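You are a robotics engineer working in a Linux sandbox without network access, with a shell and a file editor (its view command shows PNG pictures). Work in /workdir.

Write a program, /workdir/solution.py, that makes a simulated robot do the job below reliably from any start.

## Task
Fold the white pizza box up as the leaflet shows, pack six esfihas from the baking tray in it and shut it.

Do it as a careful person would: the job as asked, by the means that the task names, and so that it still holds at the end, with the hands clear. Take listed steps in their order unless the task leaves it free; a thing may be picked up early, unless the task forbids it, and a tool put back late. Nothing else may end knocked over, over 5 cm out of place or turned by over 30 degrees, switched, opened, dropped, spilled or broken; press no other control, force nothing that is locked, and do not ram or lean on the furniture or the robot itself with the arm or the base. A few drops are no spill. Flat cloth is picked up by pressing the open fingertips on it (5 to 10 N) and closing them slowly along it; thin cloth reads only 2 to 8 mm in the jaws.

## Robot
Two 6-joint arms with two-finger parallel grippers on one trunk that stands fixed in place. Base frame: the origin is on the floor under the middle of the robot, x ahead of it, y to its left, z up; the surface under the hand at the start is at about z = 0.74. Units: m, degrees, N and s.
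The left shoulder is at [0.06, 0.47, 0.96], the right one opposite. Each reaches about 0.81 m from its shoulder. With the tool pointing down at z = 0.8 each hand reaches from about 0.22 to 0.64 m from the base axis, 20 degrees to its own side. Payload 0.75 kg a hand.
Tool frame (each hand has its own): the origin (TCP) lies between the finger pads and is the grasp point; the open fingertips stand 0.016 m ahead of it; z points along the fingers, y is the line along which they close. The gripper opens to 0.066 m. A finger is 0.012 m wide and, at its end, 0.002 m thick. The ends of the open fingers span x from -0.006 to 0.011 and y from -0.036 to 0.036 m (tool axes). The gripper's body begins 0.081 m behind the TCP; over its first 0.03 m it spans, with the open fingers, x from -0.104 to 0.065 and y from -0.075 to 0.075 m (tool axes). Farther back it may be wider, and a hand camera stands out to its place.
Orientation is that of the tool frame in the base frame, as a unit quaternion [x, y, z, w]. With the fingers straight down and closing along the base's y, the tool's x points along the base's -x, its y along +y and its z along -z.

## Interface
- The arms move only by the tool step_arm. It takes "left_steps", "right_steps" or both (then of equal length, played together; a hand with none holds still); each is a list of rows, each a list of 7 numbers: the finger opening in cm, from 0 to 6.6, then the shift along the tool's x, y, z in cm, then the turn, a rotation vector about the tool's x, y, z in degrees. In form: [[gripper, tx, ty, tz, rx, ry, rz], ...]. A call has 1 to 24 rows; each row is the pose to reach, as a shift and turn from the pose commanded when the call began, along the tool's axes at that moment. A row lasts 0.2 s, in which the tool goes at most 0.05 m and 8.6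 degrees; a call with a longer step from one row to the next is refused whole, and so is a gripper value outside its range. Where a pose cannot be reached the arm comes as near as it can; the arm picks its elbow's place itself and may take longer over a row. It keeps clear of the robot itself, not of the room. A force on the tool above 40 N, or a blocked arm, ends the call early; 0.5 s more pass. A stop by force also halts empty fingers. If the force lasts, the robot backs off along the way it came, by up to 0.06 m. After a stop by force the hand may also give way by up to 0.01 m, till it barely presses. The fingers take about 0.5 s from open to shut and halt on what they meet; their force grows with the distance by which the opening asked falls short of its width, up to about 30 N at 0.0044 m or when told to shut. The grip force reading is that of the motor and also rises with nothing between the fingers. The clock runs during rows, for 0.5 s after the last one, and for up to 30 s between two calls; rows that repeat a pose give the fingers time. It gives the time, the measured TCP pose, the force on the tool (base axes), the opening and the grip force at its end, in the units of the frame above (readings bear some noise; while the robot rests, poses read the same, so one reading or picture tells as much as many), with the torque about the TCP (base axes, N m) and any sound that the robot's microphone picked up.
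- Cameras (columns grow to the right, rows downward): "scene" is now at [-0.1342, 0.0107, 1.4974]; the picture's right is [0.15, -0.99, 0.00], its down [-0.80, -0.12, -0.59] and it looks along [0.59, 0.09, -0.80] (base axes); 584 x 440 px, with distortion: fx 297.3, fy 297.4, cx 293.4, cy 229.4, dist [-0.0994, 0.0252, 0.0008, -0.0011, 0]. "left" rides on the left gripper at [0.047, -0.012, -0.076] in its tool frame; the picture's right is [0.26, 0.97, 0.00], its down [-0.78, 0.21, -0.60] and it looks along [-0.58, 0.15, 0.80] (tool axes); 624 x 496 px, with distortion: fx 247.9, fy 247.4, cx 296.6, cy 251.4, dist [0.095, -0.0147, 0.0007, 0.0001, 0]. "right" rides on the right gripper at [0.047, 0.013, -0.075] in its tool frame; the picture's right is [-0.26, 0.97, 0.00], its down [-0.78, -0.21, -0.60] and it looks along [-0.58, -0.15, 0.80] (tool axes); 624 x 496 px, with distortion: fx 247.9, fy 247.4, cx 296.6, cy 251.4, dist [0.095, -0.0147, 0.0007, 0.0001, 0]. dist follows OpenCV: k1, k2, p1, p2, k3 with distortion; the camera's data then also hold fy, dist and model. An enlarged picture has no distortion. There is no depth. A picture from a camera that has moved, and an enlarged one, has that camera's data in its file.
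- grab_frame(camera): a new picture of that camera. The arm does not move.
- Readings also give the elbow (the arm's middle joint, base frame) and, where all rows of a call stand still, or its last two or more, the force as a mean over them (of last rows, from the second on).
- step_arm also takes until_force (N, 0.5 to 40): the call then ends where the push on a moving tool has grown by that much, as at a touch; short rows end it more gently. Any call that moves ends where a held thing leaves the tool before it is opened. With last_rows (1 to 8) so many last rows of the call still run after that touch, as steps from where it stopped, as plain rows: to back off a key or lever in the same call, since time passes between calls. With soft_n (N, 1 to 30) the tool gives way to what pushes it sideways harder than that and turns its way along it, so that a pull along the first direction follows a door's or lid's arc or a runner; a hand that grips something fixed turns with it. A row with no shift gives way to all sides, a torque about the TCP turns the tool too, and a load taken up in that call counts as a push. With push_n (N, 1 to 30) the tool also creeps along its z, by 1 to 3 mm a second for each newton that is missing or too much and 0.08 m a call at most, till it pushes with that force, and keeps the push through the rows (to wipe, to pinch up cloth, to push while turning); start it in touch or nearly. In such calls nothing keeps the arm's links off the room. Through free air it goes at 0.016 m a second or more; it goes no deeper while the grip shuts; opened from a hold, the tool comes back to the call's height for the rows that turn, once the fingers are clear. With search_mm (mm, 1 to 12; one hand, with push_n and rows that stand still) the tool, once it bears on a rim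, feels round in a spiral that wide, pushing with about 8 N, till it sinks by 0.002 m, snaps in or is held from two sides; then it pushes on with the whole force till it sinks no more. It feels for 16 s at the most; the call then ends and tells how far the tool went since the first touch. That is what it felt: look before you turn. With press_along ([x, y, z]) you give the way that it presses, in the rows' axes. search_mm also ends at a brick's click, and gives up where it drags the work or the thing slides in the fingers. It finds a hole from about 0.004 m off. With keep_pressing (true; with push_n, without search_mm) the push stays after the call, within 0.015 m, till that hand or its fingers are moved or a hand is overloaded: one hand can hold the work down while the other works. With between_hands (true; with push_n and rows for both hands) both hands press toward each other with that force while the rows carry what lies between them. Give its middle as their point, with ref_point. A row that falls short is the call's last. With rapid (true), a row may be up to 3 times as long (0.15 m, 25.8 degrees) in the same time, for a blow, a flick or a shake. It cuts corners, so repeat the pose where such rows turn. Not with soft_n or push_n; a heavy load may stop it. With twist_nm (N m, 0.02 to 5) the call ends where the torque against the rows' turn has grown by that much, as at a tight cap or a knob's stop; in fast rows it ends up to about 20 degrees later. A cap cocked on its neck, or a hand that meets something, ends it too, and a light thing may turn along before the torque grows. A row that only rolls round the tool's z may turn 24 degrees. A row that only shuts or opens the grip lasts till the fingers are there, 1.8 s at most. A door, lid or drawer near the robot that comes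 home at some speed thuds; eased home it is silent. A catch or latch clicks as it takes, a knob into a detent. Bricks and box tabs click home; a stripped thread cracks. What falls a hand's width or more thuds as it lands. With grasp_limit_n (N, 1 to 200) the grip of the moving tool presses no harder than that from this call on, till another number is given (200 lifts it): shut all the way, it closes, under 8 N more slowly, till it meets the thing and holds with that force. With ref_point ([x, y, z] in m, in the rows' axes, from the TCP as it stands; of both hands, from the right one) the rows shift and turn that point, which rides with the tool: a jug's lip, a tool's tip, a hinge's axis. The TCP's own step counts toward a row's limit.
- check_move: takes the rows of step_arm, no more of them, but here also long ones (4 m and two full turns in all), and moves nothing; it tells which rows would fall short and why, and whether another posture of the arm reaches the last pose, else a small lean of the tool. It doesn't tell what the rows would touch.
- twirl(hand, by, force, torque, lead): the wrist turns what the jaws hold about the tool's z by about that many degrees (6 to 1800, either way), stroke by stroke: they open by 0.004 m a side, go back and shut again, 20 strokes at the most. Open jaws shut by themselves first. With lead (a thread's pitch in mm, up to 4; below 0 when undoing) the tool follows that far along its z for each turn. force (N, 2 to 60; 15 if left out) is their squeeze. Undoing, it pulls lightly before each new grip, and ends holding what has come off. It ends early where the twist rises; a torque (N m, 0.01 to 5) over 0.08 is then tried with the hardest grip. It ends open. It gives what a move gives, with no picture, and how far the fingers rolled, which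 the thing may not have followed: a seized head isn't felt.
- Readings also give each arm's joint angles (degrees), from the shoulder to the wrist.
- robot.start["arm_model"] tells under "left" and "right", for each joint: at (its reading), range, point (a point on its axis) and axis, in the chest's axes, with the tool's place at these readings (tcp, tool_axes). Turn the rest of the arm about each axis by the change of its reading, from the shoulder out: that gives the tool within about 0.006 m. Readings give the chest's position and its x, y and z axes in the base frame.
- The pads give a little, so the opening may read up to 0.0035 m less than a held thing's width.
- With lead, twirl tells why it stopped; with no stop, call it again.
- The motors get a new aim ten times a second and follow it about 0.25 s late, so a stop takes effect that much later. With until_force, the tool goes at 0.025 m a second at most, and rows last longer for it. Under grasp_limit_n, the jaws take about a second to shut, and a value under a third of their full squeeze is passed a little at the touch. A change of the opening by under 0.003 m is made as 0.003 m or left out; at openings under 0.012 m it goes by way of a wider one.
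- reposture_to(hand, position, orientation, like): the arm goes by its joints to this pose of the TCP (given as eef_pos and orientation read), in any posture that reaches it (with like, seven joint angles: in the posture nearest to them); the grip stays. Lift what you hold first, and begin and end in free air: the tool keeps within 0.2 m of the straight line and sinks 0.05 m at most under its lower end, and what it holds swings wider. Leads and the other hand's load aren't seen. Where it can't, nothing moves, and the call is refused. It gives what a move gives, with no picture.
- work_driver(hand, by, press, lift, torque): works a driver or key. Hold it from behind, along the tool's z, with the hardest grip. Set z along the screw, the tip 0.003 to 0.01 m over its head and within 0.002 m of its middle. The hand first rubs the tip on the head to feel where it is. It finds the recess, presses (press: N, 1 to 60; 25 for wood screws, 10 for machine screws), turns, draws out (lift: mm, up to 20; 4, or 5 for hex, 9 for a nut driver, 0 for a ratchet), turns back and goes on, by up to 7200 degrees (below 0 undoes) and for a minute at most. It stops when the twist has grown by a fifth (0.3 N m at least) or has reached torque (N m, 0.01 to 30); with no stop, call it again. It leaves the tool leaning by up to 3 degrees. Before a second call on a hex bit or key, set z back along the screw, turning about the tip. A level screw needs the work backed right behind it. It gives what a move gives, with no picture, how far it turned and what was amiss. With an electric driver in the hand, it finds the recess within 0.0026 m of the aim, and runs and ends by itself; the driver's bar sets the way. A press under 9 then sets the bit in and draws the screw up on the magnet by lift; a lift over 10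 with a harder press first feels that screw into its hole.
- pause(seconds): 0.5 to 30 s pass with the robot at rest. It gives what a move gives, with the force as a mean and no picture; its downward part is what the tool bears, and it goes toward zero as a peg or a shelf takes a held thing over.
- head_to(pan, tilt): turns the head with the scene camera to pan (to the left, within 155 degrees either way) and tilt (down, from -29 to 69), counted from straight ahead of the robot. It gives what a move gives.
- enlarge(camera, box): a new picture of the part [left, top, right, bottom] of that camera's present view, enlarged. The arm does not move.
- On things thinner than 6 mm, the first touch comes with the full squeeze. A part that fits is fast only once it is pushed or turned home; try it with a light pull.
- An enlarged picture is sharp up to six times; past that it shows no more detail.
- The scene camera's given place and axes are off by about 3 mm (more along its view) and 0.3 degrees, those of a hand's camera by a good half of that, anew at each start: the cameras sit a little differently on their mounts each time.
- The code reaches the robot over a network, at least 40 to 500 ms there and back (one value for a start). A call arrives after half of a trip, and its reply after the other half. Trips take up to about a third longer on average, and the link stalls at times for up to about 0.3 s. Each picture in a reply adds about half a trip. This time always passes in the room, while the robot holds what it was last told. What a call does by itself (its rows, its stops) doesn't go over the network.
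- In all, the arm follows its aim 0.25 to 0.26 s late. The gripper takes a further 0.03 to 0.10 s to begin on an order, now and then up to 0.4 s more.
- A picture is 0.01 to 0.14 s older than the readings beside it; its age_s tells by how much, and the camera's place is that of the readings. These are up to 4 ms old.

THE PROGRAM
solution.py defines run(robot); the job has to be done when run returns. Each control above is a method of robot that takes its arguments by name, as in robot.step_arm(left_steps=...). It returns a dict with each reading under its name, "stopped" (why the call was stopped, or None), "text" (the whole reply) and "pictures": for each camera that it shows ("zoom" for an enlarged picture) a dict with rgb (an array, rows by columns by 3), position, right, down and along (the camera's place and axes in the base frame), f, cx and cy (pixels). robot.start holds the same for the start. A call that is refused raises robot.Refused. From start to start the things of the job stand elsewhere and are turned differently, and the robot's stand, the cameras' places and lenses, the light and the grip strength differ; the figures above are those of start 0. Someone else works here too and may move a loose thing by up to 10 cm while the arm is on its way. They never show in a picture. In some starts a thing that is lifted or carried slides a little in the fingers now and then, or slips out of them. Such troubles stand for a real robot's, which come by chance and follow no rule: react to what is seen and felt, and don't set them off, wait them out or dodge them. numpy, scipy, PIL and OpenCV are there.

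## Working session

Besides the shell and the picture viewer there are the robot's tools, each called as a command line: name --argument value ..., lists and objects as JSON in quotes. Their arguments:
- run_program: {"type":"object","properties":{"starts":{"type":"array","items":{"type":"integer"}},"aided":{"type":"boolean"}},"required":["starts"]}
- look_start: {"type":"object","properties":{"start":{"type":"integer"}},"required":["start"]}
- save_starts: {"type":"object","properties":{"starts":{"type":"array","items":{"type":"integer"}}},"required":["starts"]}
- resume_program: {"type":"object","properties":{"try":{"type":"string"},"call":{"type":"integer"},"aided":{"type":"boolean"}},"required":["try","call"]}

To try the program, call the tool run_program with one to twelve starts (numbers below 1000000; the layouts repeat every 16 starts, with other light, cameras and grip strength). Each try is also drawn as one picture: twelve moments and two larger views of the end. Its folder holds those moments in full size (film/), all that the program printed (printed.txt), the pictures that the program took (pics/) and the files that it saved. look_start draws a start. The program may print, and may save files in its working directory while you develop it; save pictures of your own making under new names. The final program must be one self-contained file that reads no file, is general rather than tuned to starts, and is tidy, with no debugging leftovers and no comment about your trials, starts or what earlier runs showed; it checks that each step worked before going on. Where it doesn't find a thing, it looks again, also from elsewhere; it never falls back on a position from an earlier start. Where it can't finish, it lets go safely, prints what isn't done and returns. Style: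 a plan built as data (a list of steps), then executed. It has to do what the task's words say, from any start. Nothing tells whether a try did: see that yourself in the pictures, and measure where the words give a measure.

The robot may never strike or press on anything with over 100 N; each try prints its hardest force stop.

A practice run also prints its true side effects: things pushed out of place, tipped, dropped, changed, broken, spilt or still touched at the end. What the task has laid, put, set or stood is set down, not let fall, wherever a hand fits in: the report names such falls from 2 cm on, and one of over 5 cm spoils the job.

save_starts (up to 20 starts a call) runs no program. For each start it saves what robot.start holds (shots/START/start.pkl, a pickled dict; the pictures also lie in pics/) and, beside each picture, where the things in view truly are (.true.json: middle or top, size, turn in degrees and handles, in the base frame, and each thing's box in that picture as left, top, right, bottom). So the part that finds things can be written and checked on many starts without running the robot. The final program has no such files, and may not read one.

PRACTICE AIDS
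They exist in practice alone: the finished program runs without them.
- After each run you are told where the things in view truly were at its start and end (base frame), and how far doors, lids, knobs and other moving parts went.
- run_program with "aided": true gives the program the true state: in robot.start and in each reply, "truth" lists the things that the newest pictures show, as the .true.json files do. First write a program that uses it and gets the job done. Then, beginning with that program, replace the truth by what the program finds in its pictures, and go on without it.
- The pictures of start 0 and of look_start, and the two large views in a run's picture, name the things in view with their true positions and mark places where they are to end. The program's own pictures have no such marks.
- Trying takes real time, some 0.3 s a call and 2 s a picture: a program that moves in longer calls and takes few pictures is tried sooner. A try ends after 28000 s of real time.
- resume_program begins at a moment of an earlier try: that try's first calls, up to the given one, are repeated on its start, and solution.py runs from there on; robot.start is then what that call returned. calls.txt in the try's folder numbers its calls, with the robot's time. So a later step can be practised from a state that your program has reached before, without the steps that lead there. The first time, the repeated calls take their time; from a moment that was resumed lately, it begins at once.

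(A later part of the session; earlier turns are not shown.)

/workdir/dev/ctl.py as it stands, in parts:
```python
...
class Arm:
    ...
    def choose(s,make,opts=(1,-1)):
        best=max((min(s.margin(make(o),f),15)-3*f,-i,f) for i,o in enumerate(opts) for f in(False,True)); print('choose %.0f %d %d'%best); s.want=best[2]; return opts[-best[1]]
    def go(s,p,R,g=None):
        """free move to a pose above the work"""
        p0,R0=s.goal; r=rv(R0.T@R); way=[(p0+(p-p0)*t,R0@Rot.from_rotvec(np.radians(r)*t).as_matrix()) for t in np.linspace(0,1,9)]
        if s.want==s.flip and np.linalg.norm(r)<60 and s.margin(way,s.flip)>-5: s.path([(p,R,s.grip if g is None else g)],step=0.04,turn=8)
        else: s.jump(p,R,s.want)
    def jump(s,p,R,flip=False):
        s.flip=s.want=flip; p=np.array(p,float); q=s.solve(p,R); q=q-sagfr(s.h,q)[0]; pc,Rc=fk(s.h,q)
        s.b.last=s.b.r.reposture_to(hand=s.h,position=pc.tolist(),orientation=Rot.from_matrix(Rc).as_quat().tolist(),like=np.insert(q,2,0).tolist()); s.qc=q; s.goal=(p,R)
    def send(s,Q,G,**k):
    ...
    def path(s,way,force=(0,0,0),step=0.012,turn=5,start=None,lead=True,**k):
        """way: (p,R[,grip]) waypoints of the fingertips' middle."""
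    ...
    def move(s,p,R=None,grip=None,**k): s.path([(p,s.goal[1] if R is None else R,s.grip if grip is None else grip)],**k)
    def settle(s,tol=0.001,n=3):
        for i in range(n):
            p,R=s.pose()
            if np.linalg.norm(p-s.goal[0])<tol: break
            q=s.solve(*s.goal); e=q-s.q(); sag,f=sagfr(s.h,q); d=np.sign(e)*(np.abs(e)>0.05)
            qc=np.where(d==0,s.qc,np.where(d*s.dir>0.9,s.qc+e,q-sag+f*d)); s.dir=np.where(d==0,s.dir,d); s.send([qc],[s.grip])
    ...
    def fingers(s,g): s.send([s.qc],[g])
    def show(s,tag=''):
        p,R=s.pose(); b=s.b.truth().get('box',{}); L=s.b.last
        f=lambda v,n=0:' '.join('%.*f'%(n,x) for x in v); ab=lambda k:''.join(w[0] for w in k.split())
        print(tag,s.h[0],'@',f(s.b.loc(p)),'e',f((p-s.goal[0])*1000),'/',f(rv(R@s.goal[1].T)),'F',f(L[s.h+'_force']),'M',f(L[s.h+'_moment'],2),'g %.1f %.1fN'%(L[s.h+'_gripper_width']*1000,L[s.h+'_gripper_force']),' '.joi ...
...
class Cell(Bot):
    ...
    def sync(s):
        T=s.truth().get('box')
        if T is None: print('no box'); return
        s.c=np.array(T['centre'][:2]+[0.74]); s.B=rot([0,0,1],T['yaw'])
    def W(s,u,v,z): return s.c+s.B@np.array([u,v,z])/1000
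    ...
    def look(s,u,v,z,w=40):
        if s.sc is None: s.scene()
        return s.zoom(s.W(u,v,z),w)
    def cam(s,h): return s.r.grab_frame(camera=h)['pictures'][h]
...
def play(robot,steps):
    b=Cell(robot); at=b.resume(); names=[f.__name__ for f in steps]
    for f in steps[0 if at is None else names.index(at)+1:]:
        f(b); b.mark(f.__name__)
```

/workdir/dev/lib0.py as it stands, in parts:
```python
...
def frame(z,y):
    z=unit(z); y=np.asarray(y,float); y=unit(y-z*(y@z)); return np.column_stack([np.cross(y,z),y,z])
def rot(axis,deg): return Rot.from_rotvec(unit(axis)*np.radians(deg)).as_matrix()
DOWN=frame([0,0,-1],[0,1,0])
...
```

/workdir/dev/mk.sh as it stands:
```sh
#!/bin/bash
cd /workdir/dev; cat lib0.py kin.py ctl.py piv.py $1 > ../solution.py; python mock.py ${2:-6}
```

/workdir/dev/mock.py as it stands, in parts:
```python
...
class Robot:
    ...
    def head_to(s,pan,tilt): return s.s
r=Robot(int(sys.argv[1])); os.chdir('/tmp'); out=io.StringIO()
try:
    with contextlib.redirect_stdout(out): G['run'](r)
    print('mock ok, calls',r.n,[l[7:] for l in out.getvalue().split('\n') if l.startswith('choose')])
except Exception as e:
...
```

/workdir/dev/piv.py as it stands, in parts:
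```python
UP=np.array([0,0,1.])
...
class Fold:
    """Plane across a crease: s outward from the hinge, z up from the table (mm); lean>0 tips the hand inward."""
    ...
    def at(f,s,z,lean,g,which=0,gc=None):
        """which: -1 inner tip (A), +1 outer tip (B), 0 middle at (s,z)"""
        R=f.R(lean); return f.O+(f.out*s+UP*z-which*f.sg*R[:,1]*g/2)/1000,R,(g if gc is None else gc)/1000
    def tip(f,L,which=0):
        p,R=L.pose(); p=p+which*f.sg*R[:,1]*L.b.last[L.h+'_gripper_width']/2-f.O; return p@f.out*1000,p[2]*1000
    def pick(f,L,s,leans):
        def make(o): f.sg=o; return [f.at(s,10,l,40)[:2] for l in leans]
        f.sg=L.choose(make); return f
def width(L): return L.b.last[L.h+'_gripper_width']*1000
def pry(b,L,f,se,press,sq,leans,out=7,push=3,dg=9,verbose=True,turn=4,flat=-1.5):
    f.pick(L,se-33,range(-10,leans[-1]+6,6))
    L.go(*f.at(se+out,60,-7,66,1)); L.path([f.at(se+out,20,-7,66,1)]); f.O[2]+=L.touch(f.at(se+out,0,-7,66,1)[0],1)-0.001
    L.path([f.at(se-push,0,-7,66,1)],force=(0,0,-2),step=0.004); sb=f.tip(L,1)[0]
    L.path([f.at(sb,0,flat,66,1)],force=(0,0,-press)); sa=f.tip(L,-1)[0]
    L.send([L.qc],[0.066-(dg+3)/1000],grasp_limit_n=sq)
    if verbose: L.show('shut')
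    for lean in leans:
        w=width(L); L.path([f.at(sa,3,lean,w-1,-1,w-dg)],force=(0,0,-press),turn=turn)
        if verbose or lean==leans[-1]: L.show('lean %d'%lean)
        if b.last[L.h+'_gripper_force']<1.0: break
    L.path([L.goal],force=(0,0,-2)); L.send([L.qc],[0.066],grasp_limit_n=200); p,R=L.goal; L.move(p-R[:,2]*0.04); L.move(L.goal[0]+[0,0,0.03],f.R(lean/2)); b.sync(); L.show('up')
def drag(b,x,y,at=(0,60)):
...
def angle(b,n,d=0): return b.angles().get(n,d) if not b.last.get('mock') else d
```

run_program --starts '[6]' --aided true

```text
start 6: the program crashed; ended at 18 s after 11 calls; force stops 0; side effects: none; picture: runs/028_start6/film.png
truly, at the start (base frame, m): white pizza box middle [0.413, 0.142, 0.741], turned 1.0 degrees; esfiha middle [0.474, -0.345, 0.753], turned 1.0 degrees; white pizza box inside top [0.412, 0.144, 0.743], turned 1.0 degrees; esfiha middle [0.397, -0.318, 0.753], turned 51.0 degrees; esfiha middle [0.502, -0.268, 0.753], turned -99.0 degrees; esfiha middle [0.452, -0.163, 0.753], turned -149.0 degrees; esfiha middle [0.424, -0.24, 0.753], turned -49.0 degrees; esfiha middle [0.529, -0.19, 0.753], turned 161.0 degrees; white pizza box front wall middle [0.415, 0.014, 0.741], turned to -0.0 degrees (shut 90.0, open 0.0); white pizza box left front ear middle [0.292, 0.01, 0.741], turned to 0.0 degrees (shut 90.0, open 0.0); white pizza box wall top middle [0.416, -0.011, 0.741], turned to 0.0 degrees (shut 90.0, open 0.0); white pizza box inner wall middle [0.416, -0.035, 0.741], turned to 0.0 degrees (shut 90.0, open 0.0); white pizza box left side middle [0.289, 0.14, 0.741], turned to 0.0 degrees (shut 90.0, open 0.0); white pizza box right front ear middle [0.538, 0.014, 0.741], turned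 to 0.0 degrees (shut 90.0, open 0.0); white pizza box right side middle [0.536, 0.145, 0.741], turned to 0.0 degrees (shut 90.0, open 0.0); baking tray middle [0.463, -0.254, 0.744], turned 161.0 degrees
truly, at the end (base frame, m): white pizza box middle [0.409, 0.147, 0.742], turned 1.0 degrees; esfiha middle [0.474, -0.345, 0.753], turned 1.0 degrees; white pizza box inside top [0.409, 0.149, 0.743], turned 1.0 degrees; esfiha middle [0.397, -0.318, 0.753], turned 51.0 degrees; esfiha middle [0.502, -0.268, 0.753], turned -99.0 degrees; esfiha middle [0.452, -0.163, 0.753], turned -149.0 degrees; esfiha middle [0.424, -0.24, 0.753], turned -49.0 degrees; esfiha middle [0.529, -0.19, 0.753], turned 161.0 degrees; white pizza box left back ear middle [0.284, 0.272, 0.742], turned to 0.0 degrees (shut 90.0, open 0.0); white pizza box back wall middle [0.406, 0.275, 0.742], turned to -0.0 degrees (shut 90.0, open 0.0); white pizza box left lid wing middle [0.29, 0.399, 0.741], turned to 0.0 degrees (shut 90.0, open 0.0); white pizza box lid middle [0.404, 0.398, 0.741], turned to 0.0 degrees (shut 90.0, open 0.0); white pizza box right lid wing middle [0.518, 0.403, 0.742], turned to 0.0 degrees (shut 90.0, open 0.0); white pizza box right back ear middle [0.529, 0.277, 0.742], turned to 0.0 degrees (shut 90.0, open 0.0); white pizza box lid flap middle [0.401, 0.517, 0.741], turned to 0.0 degrees (shut 90.0, open 0.0); white pizza box left side middle [0.286, 0.144, 0.742], turned to 0.0 degrees (shut 90.0, open 0.0)
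truly, parts that move: white pizza box front wall turns from 90 (shut) to 0 (open) degrees: -0 at the start, -0 to -0 on the way, 0 at the end; white pizza box left front ear turns from 90 (shut) to 0 (open) degrees: 0 at the start, 0 to 0 on the way, 0 at the end; white pizza box wall top turns from 90 (shut) to 0 (open) degrees: 0 at the start, 0 to 0 on the way, -0 at the end; white pizza box inner wall turns from 90 (shut) to 0 (open) degrees: 0 at the start, 0 to 0 on the way, 0 at the end; white pizza box left side turns from 90 (shut) to 0 (open) degrees: 0 at the start, 0 to 0 on the way, 0 at the end; white pizza box right front ear turns from 90 (shut) to 0 (open) degrees: 0 at the start, 0 to 0 on the way, 0 at the end; white pizza box right side turns from 90 (shut) to 0 (open) degrees: 0 at the start, 0 to 0 on the way, 0 at the end; white pizza box back wall turns from 90 (shut) to 0 (open) degrees: -0 at the start, -0 to -0 on the way, -0 at the end
dragged l @ -65 185 80 e 2 -3 5 / -1 -1 0 F -1 -0 -5 M -0.05 -0.01 -0.08 g 66.0 0.0N  box 409 147 742 1.0  
MARK t0 clock 17.9
choose -99 0 0
Traceback (most recent call last):
  File "solution.py", line 217, in run
    def run(robot): play(robot,[t0,ear1,lift1,lift2])
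                    ~~~~^^^^^^^^^^^^^^^^^^^^^^^^^^^^^
  File "solution.py", line 177, in play
    f(b); b.mark(f.__name__)
    ~^^^
  File "solution.py", line 213, in ear1
    def ear1(b): pry(b,b.L,Fold(b,122,-103,(0,-1)),54.7,16,4,(20,38),verbose=False)
                 ~~~^^^^^^^^^^^^^^^^^^^^^^^^^^^^^^^^^^^^^^^^^^^^^^^^^^^^^^^^^^^^^^^
  File "solution.py", line 196, in pry
    L.go(*f.at(se+out,60,-7,66,1)); L.path([f.at(se+out,20,-7,66,1)]); f.O[2]+=L.touch(f.at(se+out,0,-7,66,1)[0],1)-0.001
    ~~~~^^^^^^^^^^^^^^^^^^^^^^^^^^
  File "solution.py", line 101, in go
    else: s.jump(p,R,s.want)
          ~~~~~~^^^^^^^^^^^^
  File "solution.py", line 103, in jump
    s.flip=s.want=flip; p=np.array(p,float); q=s.solve(p,R); q=q-sagfr(s.h,q)[0]; pc,Rc=fk(s.h,q)
                                               ~~~~~~~^^^^^
  File "solution.py", line 82, in solve
    if q is None: raise ValueError('reach %s'%p)
                  ^^^^^^^^^^^^^^^^^^^^^^^^^^^^^^
ValueError: reach [0.53328419 0.01720331 0.80402169]
```

```bash
cd /workdir; head -9 $(ls -d runs/* | tail -1)/printed.txt
```

```text
dragged l @ -65 185 80 e 2 -3 5 / -1 -1 0 F -1 -0 -5 M -0.05 -0.01 -0.08 g 66.0 0.0N  box 409 147 742 1.0  
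MARK t0 clock 17.9
choose -99 0 0
Traceback (most recent call last):
  File "solution.py", line 217, in run
```

```bash
cd /workdir/dev
cat >> piv.py <<'E'
def carry(b,L,x,y,yaw,lift=0.004):
    p,R=L.goal; c0=b.c.copy(); y0=np.degrees(np.arctan2(b.B[1,0],b.B[0,0])); c1=np.array([x,y,0.74]); way=[]
    for t in np.linspace(0,1,6):
        Q=rot(UP,(yaw-y0)*t); way.append((c0+(c1-c0)*t+Q@(p-c0)+UP*lift,Q@R))
    L.path(way+[(way[-1][0]-UP*lift,way[-1][1])],step=0.02); b.c=c1; b.B=rot(UP,yaw)
    if b.last.get('mock'): b.sync=lambda:0
    b.sync()
def earcarry(b,u,sv,x,y,yaw):
    L=b.L; f=Fold(b,u,103*sv,(0,sv)); f.pick(L,30,[-42])
    L.go(*f.at(70,45,-42,28,1)); L.path([f.at(64,8,-42,28,1)]); L.settle(); L.path([f.at(50,2,-42,28,1),f.at(26,2,-42,28,1)],step=0.006)
    L.path([f.at(15,17.5,-42,6)]); L.send([L.qc],[0],grasp_limit_n=12); L.show('pinch')
    carry(b,L,x,y,yaw); L.show('carried')
    f=Fold(b,u,103*sv,(0,sv),f.sg); L.path([f.at(26,3,-42,28,1)],grasp_limit_n=200); L.path([f.at(60,3,-42,28,1),f.at(70,50,-42,28,1)]); b.sync(); L.show('off')
E
cat > e14.py <<'E'
def ear1(b): b.R.jump(np.array([0.3,-0.4,0.95]),DOWN); pry(b,b.L,Fold(b,122,103,(0,1)),49.8,16,4,(18,34),verbose=False)
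def move1(b): earcarry(b,122,1,0.345,0.125,0)
def lift1(b): pry(b,b.L,Fold(b,101.5,135,(1,0)),40,20,12,(10,20,30,40),push=1)
def lift2(b):
    a=np.radians(angle(b,'right side',20)); pry(b,b.L,Fold(b,101.5,50,(1,0)),41.8*np.cos(a)+1.5*np.sin(a),22,16,(10,20,30,40,48),push=0)
def run(robot): play(robot,[ear1,move1,lift1,lift2])
E
./mk.sh e14.py
```

```text
mock ok, calls 65 ['-2 -1 0', '15 0 0', '6 0 0', '14 0 0']
```

run_program --starts '[6]' --aided true

```text
start 6: the program ran to its end; ended at 115 s after 63 calls; force stops 0; side effects: none; picture: runs/029_start6/film.png
truly, at the start (base frame, m): white pizza box middle [0.413, 0.142, 0.741], turned 1.0 degrees; esfiha middle [0.474, -0.345, 0.753], turned 1.0 degrees; white pizza box inside top [0.412, 0.144, 0.743], turned 1.0 degrees; esfiha middle [0.397, -0.318, 0.753], turned 51.0 degrees; esfiha middle [0.502, -0.268, 0.753], turned -99.0 degrees; esfiha middle [0.452, -0.163, 0.753], turned -149.0 degrees; esfiha middle [0.424, -0.24, 0.753], turned -49.0 degrees; esfiha middle [0.529, -0.19, 0.753], turned 161.0 degrees; white pizza box front wall middle [0.415, 0.014, 0.741], turned to -0.0 degrees (shut 90.0, open 0.0); white pizza box left front ear middle [0.292, 0.01, 0.741], turned to 0.0 degrees (shut 90.0, open 0.0); white pizza box wall top middle [0.416, -0.011, 0.741], turned to 0.0 degrees (shut 90.0, open 0.0); white pizza box inner wall middle [0.416, -0.035, 0.741], turned to 0.0 degrees (shut 90.0, open 0.0); white pizza box left side middle [0.289, 0.14, 0.741], turned to 0.0 degrees (shut 90.0, open 0.0); white pizza box right front ear middle [0.538, 0.014, 0.741], turned to 0.0 degrees (shut 90.0, open 0.0); white pizza box right side middle [0.536, 0.145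, 0.741], turned to 0.0 degrees (shut 90.0, open 0.0); baking tray middle [0.463, -0.254, 0.744], turned 161.0 degrees
truly, at the end (base frame, m): white pizza box middle [0.294, 0.12, 0.742], turned 0.0 degrees; esfiha middle [0.474, -0.345, 0.753], turned 1.0 degrees; white pizza box inside top [0.294, 0.122, 0.743], turned 0.0 degrees; esfiha middle [0.397, -0.318, 0.753], turned 51.0 degrees; esfiha middle [0.502, -0.268, 0.753], turned -99.0 degrees; esfiha middle [0.452, -0.163, 0.753], turned -149.0 degrees; esfiha middle [0.424, -0.24, 0.753], turned -49.0 degrees; esfiha middle [0.529, -0.19, 0.753], turned 161.0 degrees; white pizza box right side middle [0.412, 0.12, 0.755], turned to 39.6 degrees (shut 90.0, open 0.0); white pizza box right back ear middle [0.406, 0.246, 0.763], turned to 23.1 degrees (shut 90.0, open 0.0); white pizza box back wall middle [0.294, 0.249, 0.742], turned to 0.0 degrees (shut 90.0, open 0.0); white pizza box right front ear middle [0.411, -0.01, 0.755], turned to 0.1 degrees (shut 90.0, open 0.0); white pizza box front wall middle [0.293, -0.008, 0.742], turned to 0.4 degrees (shut 90.0, open 0.0); white pizza box right lid wing middle [0.408, 0.374, 0.742], turned to 0.1 degrees (shut 90.0, open 0.0); white pizza box left side middle [0.171, 0.121, 0.742], turned to 0.0 degrees (shut 90.0, open 0.0); white pizza box wall top middle [0.293, -0.033, 0.742], turned to -0.0 degrees (shut 90.0, open 0.0)
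truly, parts that move: white pizza box front wall turns from 90 (shut) to 0 (open) degrees: -0 at the start, -0 to 0.4 on the way, 0.4 at the end; white pizza box left front ear turns from 90 (shut) to 0 (open) degrees: 0 at the start, 0 to 0 on the way, 0 at the end; white pizza box wall top turns from 90 (shut) to 0 (open) degrees: 0 at the start, 0 to 0 on the way, -0 at the end; white pizza box inner wall turns from 90 (shut) to 0 (open) degrees: 0 at the start, 0 to 0 on the way, 0 at the end; white pizza box left side turns from 90 (shut) to 0 (open) degrees: 0 at the start, 0 to 0 on the way, 0 at the end; white pizza box right front ear turns from 90 (shut) to 0 (open) degrees: 0 at the start, 0 to 0.2 on the way, 0.1 at the end; white pizza box right side turns from 90 (shut) to 0 (open) degrees: 0 at the start, -0.1 to 79.2 on the way, 39.6 at the end; white pizza box right back ear turns from 90 (shut) to 0 (open) degrees: 0 at the start, 0 to 46.6 on the way, 23.1 at the end
choose -2 -1 0
lean 34 l @ 124 115 17 e 2 -3 0 / -0 -1 -0 F -9 6 22 M -0.33 -0.06 -0.03 g 56.8 2.9N rbe=43 box 413 142 742 1.0  
up l @ 122 96 81 e -0 -0 1 / -0 0 0 F 11 -7 -2 M 0.06 -0.03 0.10 g 65.7 0.1N rbe=18 box 413 141 742 1.0  
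MARK ear1 clock 30.7
choose 15 0 0
pinch l @ 120 116 19 e -2 -2 2 / -0 0 -0 F 5 -0 -2 M -0.18 0.05 -0.07 g 2.3 13.0N rbe=46 box 409 134 742 0.0  
carried l @ 122 125 20 e 4 0 3 / -0 -1 0 F 1 0 3 M 0.04 0.15 -0.08 g 2.3 12.4N rbe=47 box 349 118 742 0.0  
off l @ 119 165 59 e -1 -0 -1 / -0 0 0 F 6 -2 -4 M -0.01 -0.12 0.04 g 28.1 0.1N rbe=24 box 348 117 742 -1.0  
MARK move1 clock 49.8
choose 6 0 0
shut l @ 108 136 1 e -2 1 2 / -0 0 0 F 4 -1 19 M 0.10 0.66 0.00 g 62.7 12.7N rbe=23 box 348 117 742 -1.0  
lean 10 l @ 106 136 7 e -1 1 1 / 0 0 0 F 8 -4 14 M 0.10 0.65 -0.02 g 60.4 11.0N rbe=29 bw=3 rs=18 lbe=2 box 348 117 746 -1.0 3 
lean 20 l @ 101 136 12 e -3 1 1 / 0 1 1 F 5 -5 17 M 0.05 0.58 0.17 g 57.1 9.0N rbe=36 bw=5 rs=29 lbe=4 box 348 118 750 0.0 5 
lean 30 l @ 98 136 15 e -3 1 -0 / -0 0 0 F -1 -1 18 M 0.26 0.58 0.09 g 51.2 4.5N rbe=42 bw=5 rs=38 lbe=4 box 346 118 751 0.0 5 
lean 40 l @ 98 135 16 e 2 0 -1 / -2 1 1 F 6 1 22 M -0.10 0.13 0.11 g 43.6 6.8N rbe=41 bw=6 rs=46 lbe=5 box 345 118 752 0.0 6 
['stopped in row 2 (left hand): the held thing left the tool; the commanded pose is now the measured one']
STOP stopped in row 2 (left hand): the held thing left the tool; the commanded pose is now the measured one
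up l @ 92 131 76 e 0 0 -2 / 0 -0 -0 F -0 -0 -4 M 0.01 -0.01 0.03 g 66.0 0.1N rbe=23 rs=20 box 331 118 742 1.0  
MARK lift1 clock 81.3
choose 15 0 0
shut l @ 109 51 1 e -3 1 2 / -0 0 0 F 4 -2 19 M 0.13 0.66 -0.06 g 60.7 14.2N rs=21 rbe=23 box 330 118 741 1.0  
lean 10 l @ 107 52 7 e -1 2 0 / -0 1 0 F 7 -5 16 M 0.06 0.62 -0.06 g 53.1 2.7N rs=38 rbe=23 box 328 119 741 1.0  
lean 20 l @ 103 53 10 e -0 3 0 / 0 0 1 F 8 -6 17 M 0.16 0.50 0.01 g 47.2 5.1N rs=51 rbe=23 box 325 120 741 1.0  
lean 30 l @ 101 53 13 e 2 3 -0 / -0 0 1 F 7 -1 16 M 0.00 0.21 -0.04 g 41.3 5.9N rs=60 rbe=23 box 323 120 741 2.0  
lean 40 l @ 100 53 13 e 5 3 -1 / -1 1 1 F 6 0 26 M 0.02 0.27 0.05 g 35.6 12.3N rs=64 rbe=23 box 320 120 741 2.0  
lean 48 l @ 97 52 15 e 7 2 1 / -1 2 0 F 7 2 31 M 0.22 0.28 -0.07 g 35.6 12.5N rs=72 rbe=23 box 320 120 741 2.0  
up l @ 96 50 70 e -0 1 -1 / 0 0 -0 F -1 0 -5 M -0.06 -0.03 -0.03 g 66.0 0.1N rs=40 rbe=23 box 294 120 742 0.0  
MARK lift2 clock 114.7
```

```bash
cd /workdir/dev
cat >> piv.py <<'E'
def cs(a): return np.cos(np.radians(a)),np.sin(np.radians(a))
def held(f,lean,r,g=3,gc=0): c,s=cs(90+lean); return f.at(r*c,1.5+r*s,lean,g,0,gc)
def bite(b,L,f,th,lean,Lf=41.8,ra=8,slack=12,press=5,grip=200):
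    c,s=cs(th); A=np.array([ra*c-1.5*s,1.5+ra*s+1.5*c]); E=np.array([Lf*c+1.5*s,1.5+Lf*s-1.5*c]); c,s=cs(lean); g=(E-A)@[c,s]; D=(E-A)@[-s,c]; M=A+np.array([c,s])*g/2; back=np.array([-s,c])
    L.go(*f.at(*(M+back*(D+20)),lean,g+slack+6)); L.path([f.at(*(M+back*(D+8)),lean,g+slack+6)]); L.settle(); L.path([f.at(*M,lean,g+slack)]); L.path([f.at(*M,lean,g)],grasp_limit_n=grip)
    r=Lf-D; L.path([held(f,lean,r)],force=(0,0,-press),step=0.003); L.show('bit D=%.0f'%D); return r
def turn(b,L,f,r,leans,press=8,verbose=True):
    for l in leans:
        l0=np.degrees(np.arcsin(L.goal[1][:,2]@f.out)); L.path([held(f,x,r) for x in np.linspace(l0,l,int(abs(l-l0)/7)+2)[1:]],force=(0,0,-press),turn=8)
        if verbose: L.show('turn %d'%l)
def letgo(b,L,f,r,th):
    turn(b,L,f,r,[th-90],3,False); L.path([held(f,th-90,r,16,16)]); L.path([held(f,th-90,65,16,16)]); b.sync(); L.show('off')
E
cat > e15.py <<'E'
def lift2(b): pass
def bite3(b):
    L=b.L; f=Fold(b,101.5,50,(1,0)).pick(L,5,range(-20,31,10)); r=bite(b,L,f,angle(b,'right side',40),-20)
    turn(b,L,f,r,[-10]); carry(b,L,0.35,0.14,0); f=Fold(b,101.5,50,(1,0),f.sg); turn(b,L,f,r,[5,20]); letgo(b,L,f,r,70)
def bite4(b):
    L=b.L; f=Fold(b,101.5,50,(1,0)).pick(L,0,range(-20,55,10)); r=bite(b,L,f,angle(b,'right side',56),-20,ra=7)
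    turn(b,L,f,r,[10,30,42,50]); b.cam('left'); b.look(101,50,20); letgo(b,L,f,r,80)
def run(robot): play(robot,[lift2,bite3,bite4])
E
python - <<'E'
s=open('/workdir/dev/mock.py').read()
s=s.replace("r=Robot(int(sys.argv[1]));","r=Robot(int(sys.argv[1]))\nif len(sys.argv)>2:\n    T=[t for t in r.start['truth'] if t['name']=='white pizza box'][0]; x,y,w=map(float,sys.argv[2].split(',')); T['centre']=[x,y,.741]; T['yaw']=w\n")
s=s.replace("\n os.chdir","\nos.chdir")
open('/workdir/dev/mock.py','w').write(s)
E
sed -i 's/python mock.py ${2:-6}/python mock.py ${2:-6} $3/' mk.sh; ./mk.sh e15.py 6 .294,.12,0
```

```text
mock ok, calls 30 ['15 0 0', '11 0 0']
```

resume_program --try "029_start6" --call 63 --aided true

```text
start 6: the program ran to its end; ended at 162 s after 33 calls; force stops 0; side effects: none; picture: runs/030_start6/film.png
truly, at the start (base frame, m): white pizza box middle [0.413, 0.142, 0.741], turned 1.0 degrees; esfiha middle [0.474, -0.345, 0.753], turned 1.0 degrees; white pizza box inside top [0.412, 0.144, 0.743], turned 1.0 degrees; esfiha middle [0.397, -0.318, 0.753], turned 51.0 degrees; esfiha middle [0.502, -0.268, 0.753], turned -99.0 degrees; esfiha middle [0.452, -0.163, 0.753], turned -149.0 degrees; esfiha middle [0.424, -0.24, 0.753], turned -49.0 degrees; esfiha middle [0.529, -0.19, 0.753], turned 161.0 degrees; white pizza box front wall middle [0.415, 0.014, 0.741], turned to -0.0 degrees (shut 90.0, open 0.0); white pizza box left front ear middle [0.292, 0.01, 0.741], turned to 0.0 degrees (shut 90.0, open 0.0); white pizza box wall top middle [0.416, -0.011, 0.741], turned to 0.0 degrees (shut 90.0, open 0.0); white pizza box inner wall middle [0.416, -0.035, 0.741], turned to 0.0 degrees (shut 90.0, open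 0.0); white pizza box left side middle [0.289, 0.14, 0.741], turned to 0.0 degrees (shut 90.0, open 0.0); white pizza box right front ear middle [0.538, 0.014, 0.741], turned to 0.0 degrees (shut 90.0, open 0.0); white pizza box right side middle [0.536, 0.145, 0.741], turned to 0.0 degrees (shut 90.0, open 0.0); baking tray middle [0.463, -0.254, 0.744], turned 161.0 degrees
truly, at the end (base frame, m): white pizza box middle [0.337, 0.147, 0.742], turned -1.0 degrees; esfiha middle [0.474, -0.345, 0.753], turned 1.0 degrees; white pizza box inside top [0.337, 0.149, 0.743], turned -1.0 degrees; esfiha middle [0.397, -0.318, 0.753], turned 51.0 degrees; esfiha middle [0.502, -0.268, 0.753], turned -99.0 degrees; esfiha middle [0.452, -0.163, 0.753], turned -149.0 degrees; esfiha middle [0.424, -0.24, 0.753], turned -49.0 degrees; esfiha middle [0.529, -0.19, 0.753], turned 161.0 degrees; white pizza box right side middle [0.444, 0.145, 0.762], turned to 75.3 degrees (shut 90.0, open 0.0); white pizza box right back ear middle [0.443, 0.273, 0.763], turned to 8.1 degrees (shut 90.0, open 0.0); white pizza box back wall middle [0.339, 0.275, 0.742], turned to -0.0 degrees (shut 90.0, open 0.0); white pizza box right front ear middle [0.443, 0.015, 0.762], turned to -1.2 degrees (shut 90.0, open 0.0); white pizza box front wall middle [0.336, 0.019, 0.742], turned to 0.5 degrees (shut 90.0, open 0.0); white pizza box right lid wing middle [0.455, 0.399, 0.742], turned to 0.1 degrees (shut 90.0, open 0.0); white pizza box wall top middle [0.335, -0.006, 0.742], turned to 0.0 degrees (shut 90.0, open 0.0); white pizza box lid middle [0.341, 0.398, 0.741], turned to 0.0 degrees (shut 90.0, open 0.0)
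truly, parts that move: white pizza box front wall turns from 90 (shut) to 0 (open) degrees: -0 at the start, -0 to 1.4 on the way, 0.5 at the end; white pizza box left front ear turns from 90 (shut) to 0 (open) degrees: 0 at the start, 0 to 0 on the way, 0 at the end; white pizza box wall top turns from 90 (shut) to 0 (open) degrees: 0 at the start, 0 to 0 on the way, 0 at the end; white pizza box inner wall turns from 90 (shut) to 0 (open) degrees: 0 at the start, 0 to 0 on the way, 0 at the end; white pizza box left side turns from 90 (shut) to 0 (open) degrees: 0 at the start, 0 to 0.5 on the way, 0.5 at the end; white pizza box right front ear turns from 90 (shut) to 0 (open) degrees: 0 at the start, -2.4 to 0.2 on the way, -1.2 at the end; white pizza box right side turns from 90 (shut) to 0 (open) degrees: 0 at the start, -0.1 to 136.3 on the way, 75.3 at the end; white pizza box right back ear turns from 90 (shut) to 0 (open) degrees: 0 at the start, -1.8 to 46.6 on the way, 8.1 at the end
choose 15 0 0
bit D=28 l @ 104 52 9 e -2 2 -6 / 0 1 -0 F 8 -5 -3 M 0.03 0.11 -0.12 g 3.3 9.0N rs=63 rbe=23 box 292 121 742 0.0  
turn -10 l @ 99 54 8 e -5 4 -7 / 1 1 -0 F 7 -4 -3 M -0.01 0.23 -0.02 g 3.3 9.6N rs=72 rbe=23 box 289 122 741 0.0  
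turn 5 l @ 96 54 8 e -4 4 -7 / 0 1 1 F 6 -5 -1 M -0.20 0.26 -0.09 g 2.6 20.6N rs=88 rbe=23 box 342 140 741 1.0  
turn 20 l @ 92 54 10 e -5 4 -5 / 1 1 1 F 5 -3 3 M 0.34 0.36 0.05 g 3.0 21.2N rs=102 rbe=23 bw=-3 box 341 141 743 2.0 1 
off l @ 130 51 62 e -2 1 -1 / 0 0 0 F 1 0 -3 M -0.06 -0.08 -0.04 g 16.2 0.0N rs=53 rbe=23 box 338 140 742 0.0  
MARK bite3 clock 137.6
choose 12 0 0
bit D=32 l @ 104 50 7 e -1 0 -4 / -0 0 0 F 10 -4 -1 M 0.27 0.13 -0.03 g 2.0 21.2N rs=69 rbe=23 box 337 141 742 0.0  
turn 10 l @ 96 51 8 e -3 1 -3 / 0 1 1 F 5 -4 2 M -0.12 0.22 -0.06 g 2.3 21.5N rs=96 rbe=23 box 336 142 742 0.0  
turn 30 l @ 93 51 11 e -4 1 1 / 0 1 1 F -2 -0 10 M 0.48 0.47 0.15 g 3.3 20.9N rs=112 rbe=23 bw=-8 box 336 143 744 1.0 1 
turn 42 l @ 90 51 4 e -5 1 -4 / -0 1 0 F -3 2 14 M 0.03 0.09 0.07 g 2.3 21.0N rs=129 box 336 142 741 1.0  
turn 50 l @ 89 51 3 e -5 1 -4 / -0 2 0 F -3 2 14 M 0.17 0.19 0.13 g 2.3 21.5N rs=136 box 336 142 741 1.0  
off l @ 112 46 65 e -1 1 -1 / -0 0 0 F -0 -1 -3 M -0.10 -0.05 -0.06 g 15.8 0.1N rs=75 rbe=8 box 337 147 742 -1.0  
MARK bite4 clock 162.3
```

```bash
cd /workdir/dev
python - <<'E'
s=open('piv.py').read()
s=s.replace("L.path([L.goal],force=(0,0,-2)); L.send([L.qc],[0.066],grasp_limit_n=200); p,R=L.goal; L.move(p-R[:,2]*0.04); L.move(L.goal[0]+[0,0,0.03],f.R(lean/2)); b.sync(); L.show('up')",
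"sa=f.tip(L,-1)[0]; w=width(L); L.path([f.at(sa,3,lean,w,-1),f.at(sa,3,lean-10,min(66,w+15),-1)],force=(0,0,-5),grasp_limit_n=200,start=f.at(sa,3,lean,w,-1)[:2]); L.path([f.at(sa-2,12,lean-15,66,-1),f.at(sa-2,60,lean/3,66,-1)]); b.sync(); L.show('up')")
s+='''
def side(b,su,v=50):
    L=b.L; n='right side' if su>0 else 'left side'
    pry(b,L,Fold(b,101.5*su,135,(su,0)),40,20,12,(12,24,36),push=1,verbose=False); c,s=cs(angle(b,n,20))
    pry(b,L,Fold(b,101.5*su,v,(su,0)),41.8*c+1.5*s,20,10,(12,24,36,46),push=0,verbose=False,dg=7)
    f=Fold(b,101.5*su,v,(su,0)).pick(L,0,range(-20,55,10)); r=bite(b,L,f,angle(b,n,38),-20); turn(b,L,f,7,[20,50]); letgo(b,L,f,7,78)
def shift(b,su,v,x,y,yaw,th=75):
    L=b.L; f=Fold(b,101.5*su,v,(su,0)).pick(L,5,[th-90])
    L.go(*held(f,th-90,65,24,24)); L.path([held(f,th-90,17,24,24)]); L.send([L.qc],[0],grasp_limit_n=200); carry(b,L,x,y,yaw,0.002)
    f=Fold(b,101.5*su,v,(su,0),f.sg); L.fingers(0.02); L.move(L.goal[0]-L.goal[1][:,2]*0.05); b.sync(); L.show('shifted')
def ear(b,su,sv,top=148,back=85,press=10,rho=36,z=18):
    L=b.L; n=('right' if su>0 else 'left'); th=angle(b,n+' side',75); e0=angle(b,n+(' back ear' if sv>0 else ' front ear'),0)
    H=b.W(101.5*su,103*sv,1.5); U=b.B[:,0]*su; V=b.B[:,1]*sv
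    def at(e,th,r,g,sg):
        c,s=cs(th); a=U*c+UP*s; n=-U*s+UP*c; c,s=cs(e); return H+(a*r+(V*c+n*s)*rho)/1000,frame(-a,(n*c-V*s)*sg),g/1000
    sg=L.choose(lambda o:[at(e,min(90,th+e/3),z,0,o)[:2] for e in range(0,top+1,12)])
    L.go(*at(e0,th,62,24,sg)); L.path([at(e0,th,z,24,sg)]); L.fingers(0)
    way=lambda a,c:[at(e,min(87,th+e/4),z,0,sg) for e in np.linspace(a,c,int(abs(c-a)/10)+2)[1:]]
    L.path(way(e0,90),force=(0,0,-press),turn=8); L.show('ear 90')
    L.path(way(90,top),force=(0,0,-press),turn=8); L.show('ear top')
    L.path(way(top,back),force=(0,0,-press/2),turn=8); L.path([at(back,th+3,z,16,sg)]); L.path([at(back,th+3,68,16,sg)]); b.sync(); L.show('ear off')
'''
open('piv.py','w').write(s)
E
cat > e16.py <<'E'
def bite4(b): pass
def move2(b): shift(b,1,50,0.43,0.17,0)
def ear2(b): pry(b,b.L,Fold(b,-122,103,(0,1)),49.8,16,4,(20,38),verbose=False)
def side2(b): side(b,-1,70)
def move3(b): shift(b,-1,50,0.39,0.25,0)
def earA(b): ear(b,-1,-1)
def run(robot): play(robot,[bite4,move2,ear2,side2,move3,earA])
E
./mk.sh e16.py 6 .337,.147,0; tail -2 ../runs/030_start6/calls.txt
```

```text
mock ok, calls 78 ['15 0 0', '10 0 0', '6 -1 0', '12 -1 0', '8 -1 0', '11 -1 0', '-50 0 0']
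95 160.4 s step_arm
96 162.3 s step_arm
```

```bash
cd /workdir/dev; sed -i 's/shift(b,-1,50,0.39,0.25,0)/shift(b,-1,50,0.41,0.25,0)/' e16.py; ./mk.sh e16.py 6 .337,.147,0
```

```text
mock ok, calls 78 ['15 0 0', '10 0 0', '6 -1 0', '12 -1 0', '8 -1 0', '11 -1 0', '15 0 0']
```

resume_program --try "030_start6" --call 96 --aided true

```text
start 6: the program ran to its end; ended at 300 s after 74 calls; force stops 0; side effects: none; picture: runs/031_start6/film.png
truly, at the start (base frame, m): white pizza box middle [0.413, 0.142, 0.741], turned 1.0 degrees; esfiha middle [0.474, -0.345, 0.753], turned 1.0 degrees; white pizza box inside top [0.412, 0.144, 0.743], turned 1.0 degrees; esfiha middle [0.397, -0.318, 0.753], turned 51.0 degrees; esfiha middle [0.502, -0.268, 0.753], turned -99.0 degrees; esfiha middle [0.452, -0.163, 0.753], turned -149.0 degrees; esfiha middle [0.424, -0.24, 0.753], turned -49.0 degrees; esfiha middle [0.529, -0.19, 0.753], turned 161.0 degrees; white pizza box front wall middle [0.415, 0.014, 0.741], turned to -0.0 degrees (shut 90.0, open 0.0); white pizza box left front ear middle [0.292, 0.01, 0.741], turned to 0.0 degrees (shut 90.0, open 0.0); white pizza box wall top middle [0.416, -0.011, 0.741], turned to 0.0 degrees (shut 90.0, open 0.0); white pizza box inner wall middle [0.416, -0.035, 0.741], turned to 0.0 degrees (shut 90.0, open 0.0); white pizza box left side middle [0.289, 0.14, 0.741], turned to 0.0 degrees (shut 90.0, open 0.0); white pizza box right front ear middle [0.538, 0.014, 0.741], turned to 0.0 degrees (shut 90.0, open 0.0); white pizza box right side middle [0.536, 0.145, 0.741], turned to 0.0 degrees (shut 90.0, open 0.0); baking tray middle [0.463, -0.254, 0.744], turned 161.0 degrees
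truly, at the end (base frame, m): white pizza box middle [0.412, 0.25, 0.742], turned 0.0 degrees; esfiha middle [0.474, -0.345, 0.753], turned 1.0 degrees; white pizza box inside top [0.412, 0.251, 0.743], turned 0.0 degrees; esfiha middle [0.397, -0.318, 0.753], turned 51.0 degrees; esfiha middle [0.502, -0.268, 0.753], turned -99.0 degrees; esfiha middle [0.452, -0.163, 0.753], turned -149.0 degrees; esfiha middle [0.424, -0.24, 0.753], turned -49.0 degrees; esfiha middle [0.529, -0.19, 0.753], turned 161.0 degrees; white pizza box left front ear middle [0.327, 0.141, 0.771], turned to 77.0 degrees (shut 90.0, open 0.0); white pizza box front wall middle [0.411, 0.121, 0.742], turned to 0.8 degrees (shut 90.0, open 0.0); white pizza box wall top middle [0.411, 0.097, 0.742], turned to 0.1 degrees (shut 90.0, open 0.0); white pizza box left side middle [0.302, 0.25, 0.762], turned to 68.8 degrees (shut 90.0, open 0.0); white pizza box inner wall middle [0.411, 0.072, 0.743], turned to 0.5 degrees (shut 90.0, open 0.0); white pizza box right front ear middle [0.52, 0.119, 0.762], turned to -1.2 degrees (shut 90.0, open 0.0); white pizza box right side middle [0.52, 0.25, 0.762], turned to 71.6 degrees (shut 90.0, open 0.0); white pizza box left back ear middle [0.306, 0.377, 0.763], turned to 9.2 degrees (shut 90.0, open 0.0)
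truly, parts that move: white pizza box front wall turns from 90 (shut) to 0 (open) degrees: -0 at the start, -0 to 1.4 on the way, 0.8 at the end; white pizza box left front ear turns from 90 (shut) to 0 (open) degrees: 0 at the start, 0 to 77 on the way, 77 at the end; white pizza box wall top turns from 90 (shut) to 0 (open) degrees: 0 at the start, 0 to 0.1 on the way, 0.1 at the end; white pizza box inner wall turns from 90 (shut) to 0 (open) degrees: 0 at the start, 0 to 0.5 on the way, 0.5 at the end; white pizza box left side turns from 90 (shut) to 0 (open) degrees: 0 at the start, 0 to 68.8 on the way, 68.8 at the end; white pizza box right front ear turns from 90 (shut) to 0 (open) degrees: 0 at the start, -2.4 to 0.1 on the way, -1.2 at the end; white pizza box right side turns from 90 (shut) to 0 (open) degrees: 0 at the start, 0 to 136.3 on the way, 71.6 at the end; white pizza box right back ear turns from 90 (shut) to 0 (open) degrees: 23.1 at the start, -1.8 to 23.1 on the way, 8.5 at the end
choose 15 0 0
shifted l @ 119 48 64 e -1 0 -2 / 0 0 0 F -13 7 0 M -0.01 -0.05 -0.10 g 20.1 0.1N rs=75 rbe=8 box 429 172 742 0.0  
MARK move2 clock 172.7
choose 10 0 0
lean 38 l @ -122 115 19 e 0 -3 -0 / -1 -0 -0 F -7 8 30 M -0.39 0.16 -0.16 g 54.1 2.8N rbe=8 rs=75 box 429 171 742 0.0  
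up l @ -123 131 67 e 0 -1 1 / 0 -0 0 F 3 -4 -3 M 0.07 0.02 0.02 g 66.0 0.1N rbe=8 rs=75 box 432 166 742 1.0  
MARK ear2 clock 194.2
choose 7 -1 0
lean 36 l @ -102 135 16 e 2 -0 -2 / -0 -2 -1 F -10 6 30 M 0.11 -0.40 -0.29 g 49.8 7.7N bw=5 rbe=8 rs=72 box 432 166 750 1.0 5 
up l @ -113 134 66 e -0 -1 -0 / -0 0 -0 F 6 -1 -3 M -0.04 0.08 -0.03 g 65.3 0.1N rbe=8 rs=72 box 433 166 742 1.0  
choose 12 0 0
lean 46 l @ -95 71 16 e 4 1 -2 / -0 -2 0 F -12 8 34 M -0.03 -0.01 -0.06 g 41.6 8.6N rbe=8 rs=72 box 433 165 741 1.0  
up l @ -124 73 68 e -0 0 -0 / -0 0 -0 F 6 -2 -2 M -0.03 0.05 -0.03 g 65.3 0.0N rbe=8 rs=72 box 447 163 742 1.0  
choose 9 -1 0
bit D=27 l @ -109 72 12 e -3 2 -3 / 1 0 -0 F -1 0 -5 M -0.06 -0.19 -0.01 g 2.3 14.4N rbe=8 rs=72 box 445 165 743 1.0 1 
turn 20 l @ -100 73 10 e -1 3 2 / 0 -0 -0 F -8 6 15 M 0.33 -0.30 -0.08 g 3.3 16.1N bw=-2 rbe=8 l=2 rs=72 box 446 165 742 0.0  
turn 50 l @ -94 71 4 e 2 1 -2 / -0 -1 0 F -7 3 13 M 0.17 -0.11 -0.08 g 2.6 15.1N rbe=8 rs=72 box 447 163 741 0.0  
off l @ -116 68 64 e -1 0 -1 / 0 0 0 F 4 -2 -4 M -0.01 -0.08 0.01 g 16.2 0.1N rbe=8 rs=72 box 447 165 741 1.0  
MARK side2 clock 268.3
choose 13 -1 0
shifted l @ -122 53 65 e -2 1 -1 / 0 0 0 F 3 -2 -3 M -0.05 -0.01 0.02 g 20.1 0.0N rs=72 rbe=8 box 412 248 742 0.0  
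MARK move3 clock 278.9
choose 15 0 0
ear 90 l @ -66 -102 21 e 0 1 -0 / -0 0 -0 F 5 -5 4 M 0.09 0.14 -0.11 g 2.0 21.2N rs=72 rbe=8 box 412 250 742 0.0  
ear top l @ -83 -72 21 e 1 1 0 / -0 -0 -0 F 5 -4 6 M 0.30 0.11 -0.06 g 2.3 21.2N rs=72 rbe=8 box 412 250 742 0.0  
ear off l @ -81 -107 75 e -0 1 -1 / 0 0 -0 F 0 0 -4 M -0.03 -0.03 0.03 g 15.8 0.1N rs=72 rbe=8 box 412 250 742 0.0  
MARK earA clock 299.5
```

```bash
cd /workdir/dev
cat >> piv.py <<'E'
def refresh(b): b.look(0,60,20,130)
def pitch(b,su,sv,top,press=8,rho=30):
    L=b.L; f=Fold(b,(101.5-rho+5)*su,106.5*sv,(0,sv)).pick(L,0,range(0,-top-5,-10))
    def at(l,g,r=15): c,s=cs(l); return f.at(-3.5*c-r*s,1.5+r*c-3.5*s,l,g)
    L.go(*f.at(0,72,0,30)); L.path([f.at(0,17,0,30)]); L.path([at(0,0)]); L.path([at(0,0,11)],force=(0,0,-press))
    for l in(top/2,top):
        l0=np.degrees(np.arcsin(L.goal[1][:,2]@f.out)); L.path([at(x,0,11) for x in np.linspace(l0,-l,4)[1:]],force=(0,0,-press)); L.show('pitch %d'%l)
    L.path([at(x,0,11) for x in np.linspace(-top,0,6)[1:]],force=(0,0,-3)); L.path([at(0,20,14)]); L.path([f.at(0,75,0,20)]); b.sync(); L.show('off')
E
cat > e17.py <<'E'
def earA(b): pass
def earB(b): refresh(b); ear(b,-1,1)
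def move4(b): shift(b,-1,0,0.385,0.30,0,69)
def earC(b): ear(b,1,-1); ear(b,1,1)
def pitchF(b): pitch(b,-1,-1,40); refresh(b)
def run(robot): play(robot,[earA,earB,move4,earC,pitchF])
E
./mk.sh e17.py 6 .412,.25,0; tail -1 ../runs/031_start6/calls.txt
```

```text
ear top l @ -91 75 17 e -8 3 -4 / 1 1 -1 F 1 -1 0 M 0.01 -0.03 -0.06 g 0.0 5.0N  box 412 250 741 0.0  
ear off l @ -78 103 79 e 3 -3 4 / -0 -1 -1 F 1 -1 0 M 0.01 -0.03 -0.06 g 16.0 5.0N  box 412 250 741 0.0  
choose -50 0 0

^^^^^^^ "/workdir/solution.py", line 245, in shift
    L.go(*held(f,th-90,65,24,24)); L.path([held(f,th-90,17,24,24)]); L.send([L.qc],[0],grasp_limit_n=200); carry(b,L,x,y,yaw,0.002)
    ~~~~^^^^^^^^^^^^^^^^^^^^^^^^^ "/workdir/solution.py", line 101, in go
    else: s.jump(p,R,s.want)
          ~~~~~~^^^^^^^^^^^^ "/workdir/solution.py", line 103, in jump
    s.flip=s.want=flip; p=np.array(p,float); q=s.solve(p,R); q=q-sagfr(s.h,q)[0]; pc,Rc=fk(s.h,q)
                                               ~~~~~~~^^^^^ "/workdir/solution.py", line 83, in solve
    if (q<LIM[:,0]+1).any() or (q>LIM[:,1]-1).any() or q[2]<18: raise ValueError('limit %s %s'%(p,q))
                                                                ^^^^^^^^^^^^^^^^^^^^^^^^^^^^^^^^^^^^^
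ValueError: limit [0.28720608 0.25       0.80218273] [  55.2863306     6.1375262   139.56057184  -37.92329596   26.35203712 -183.45023384]

170 299.5 s step_arm
```

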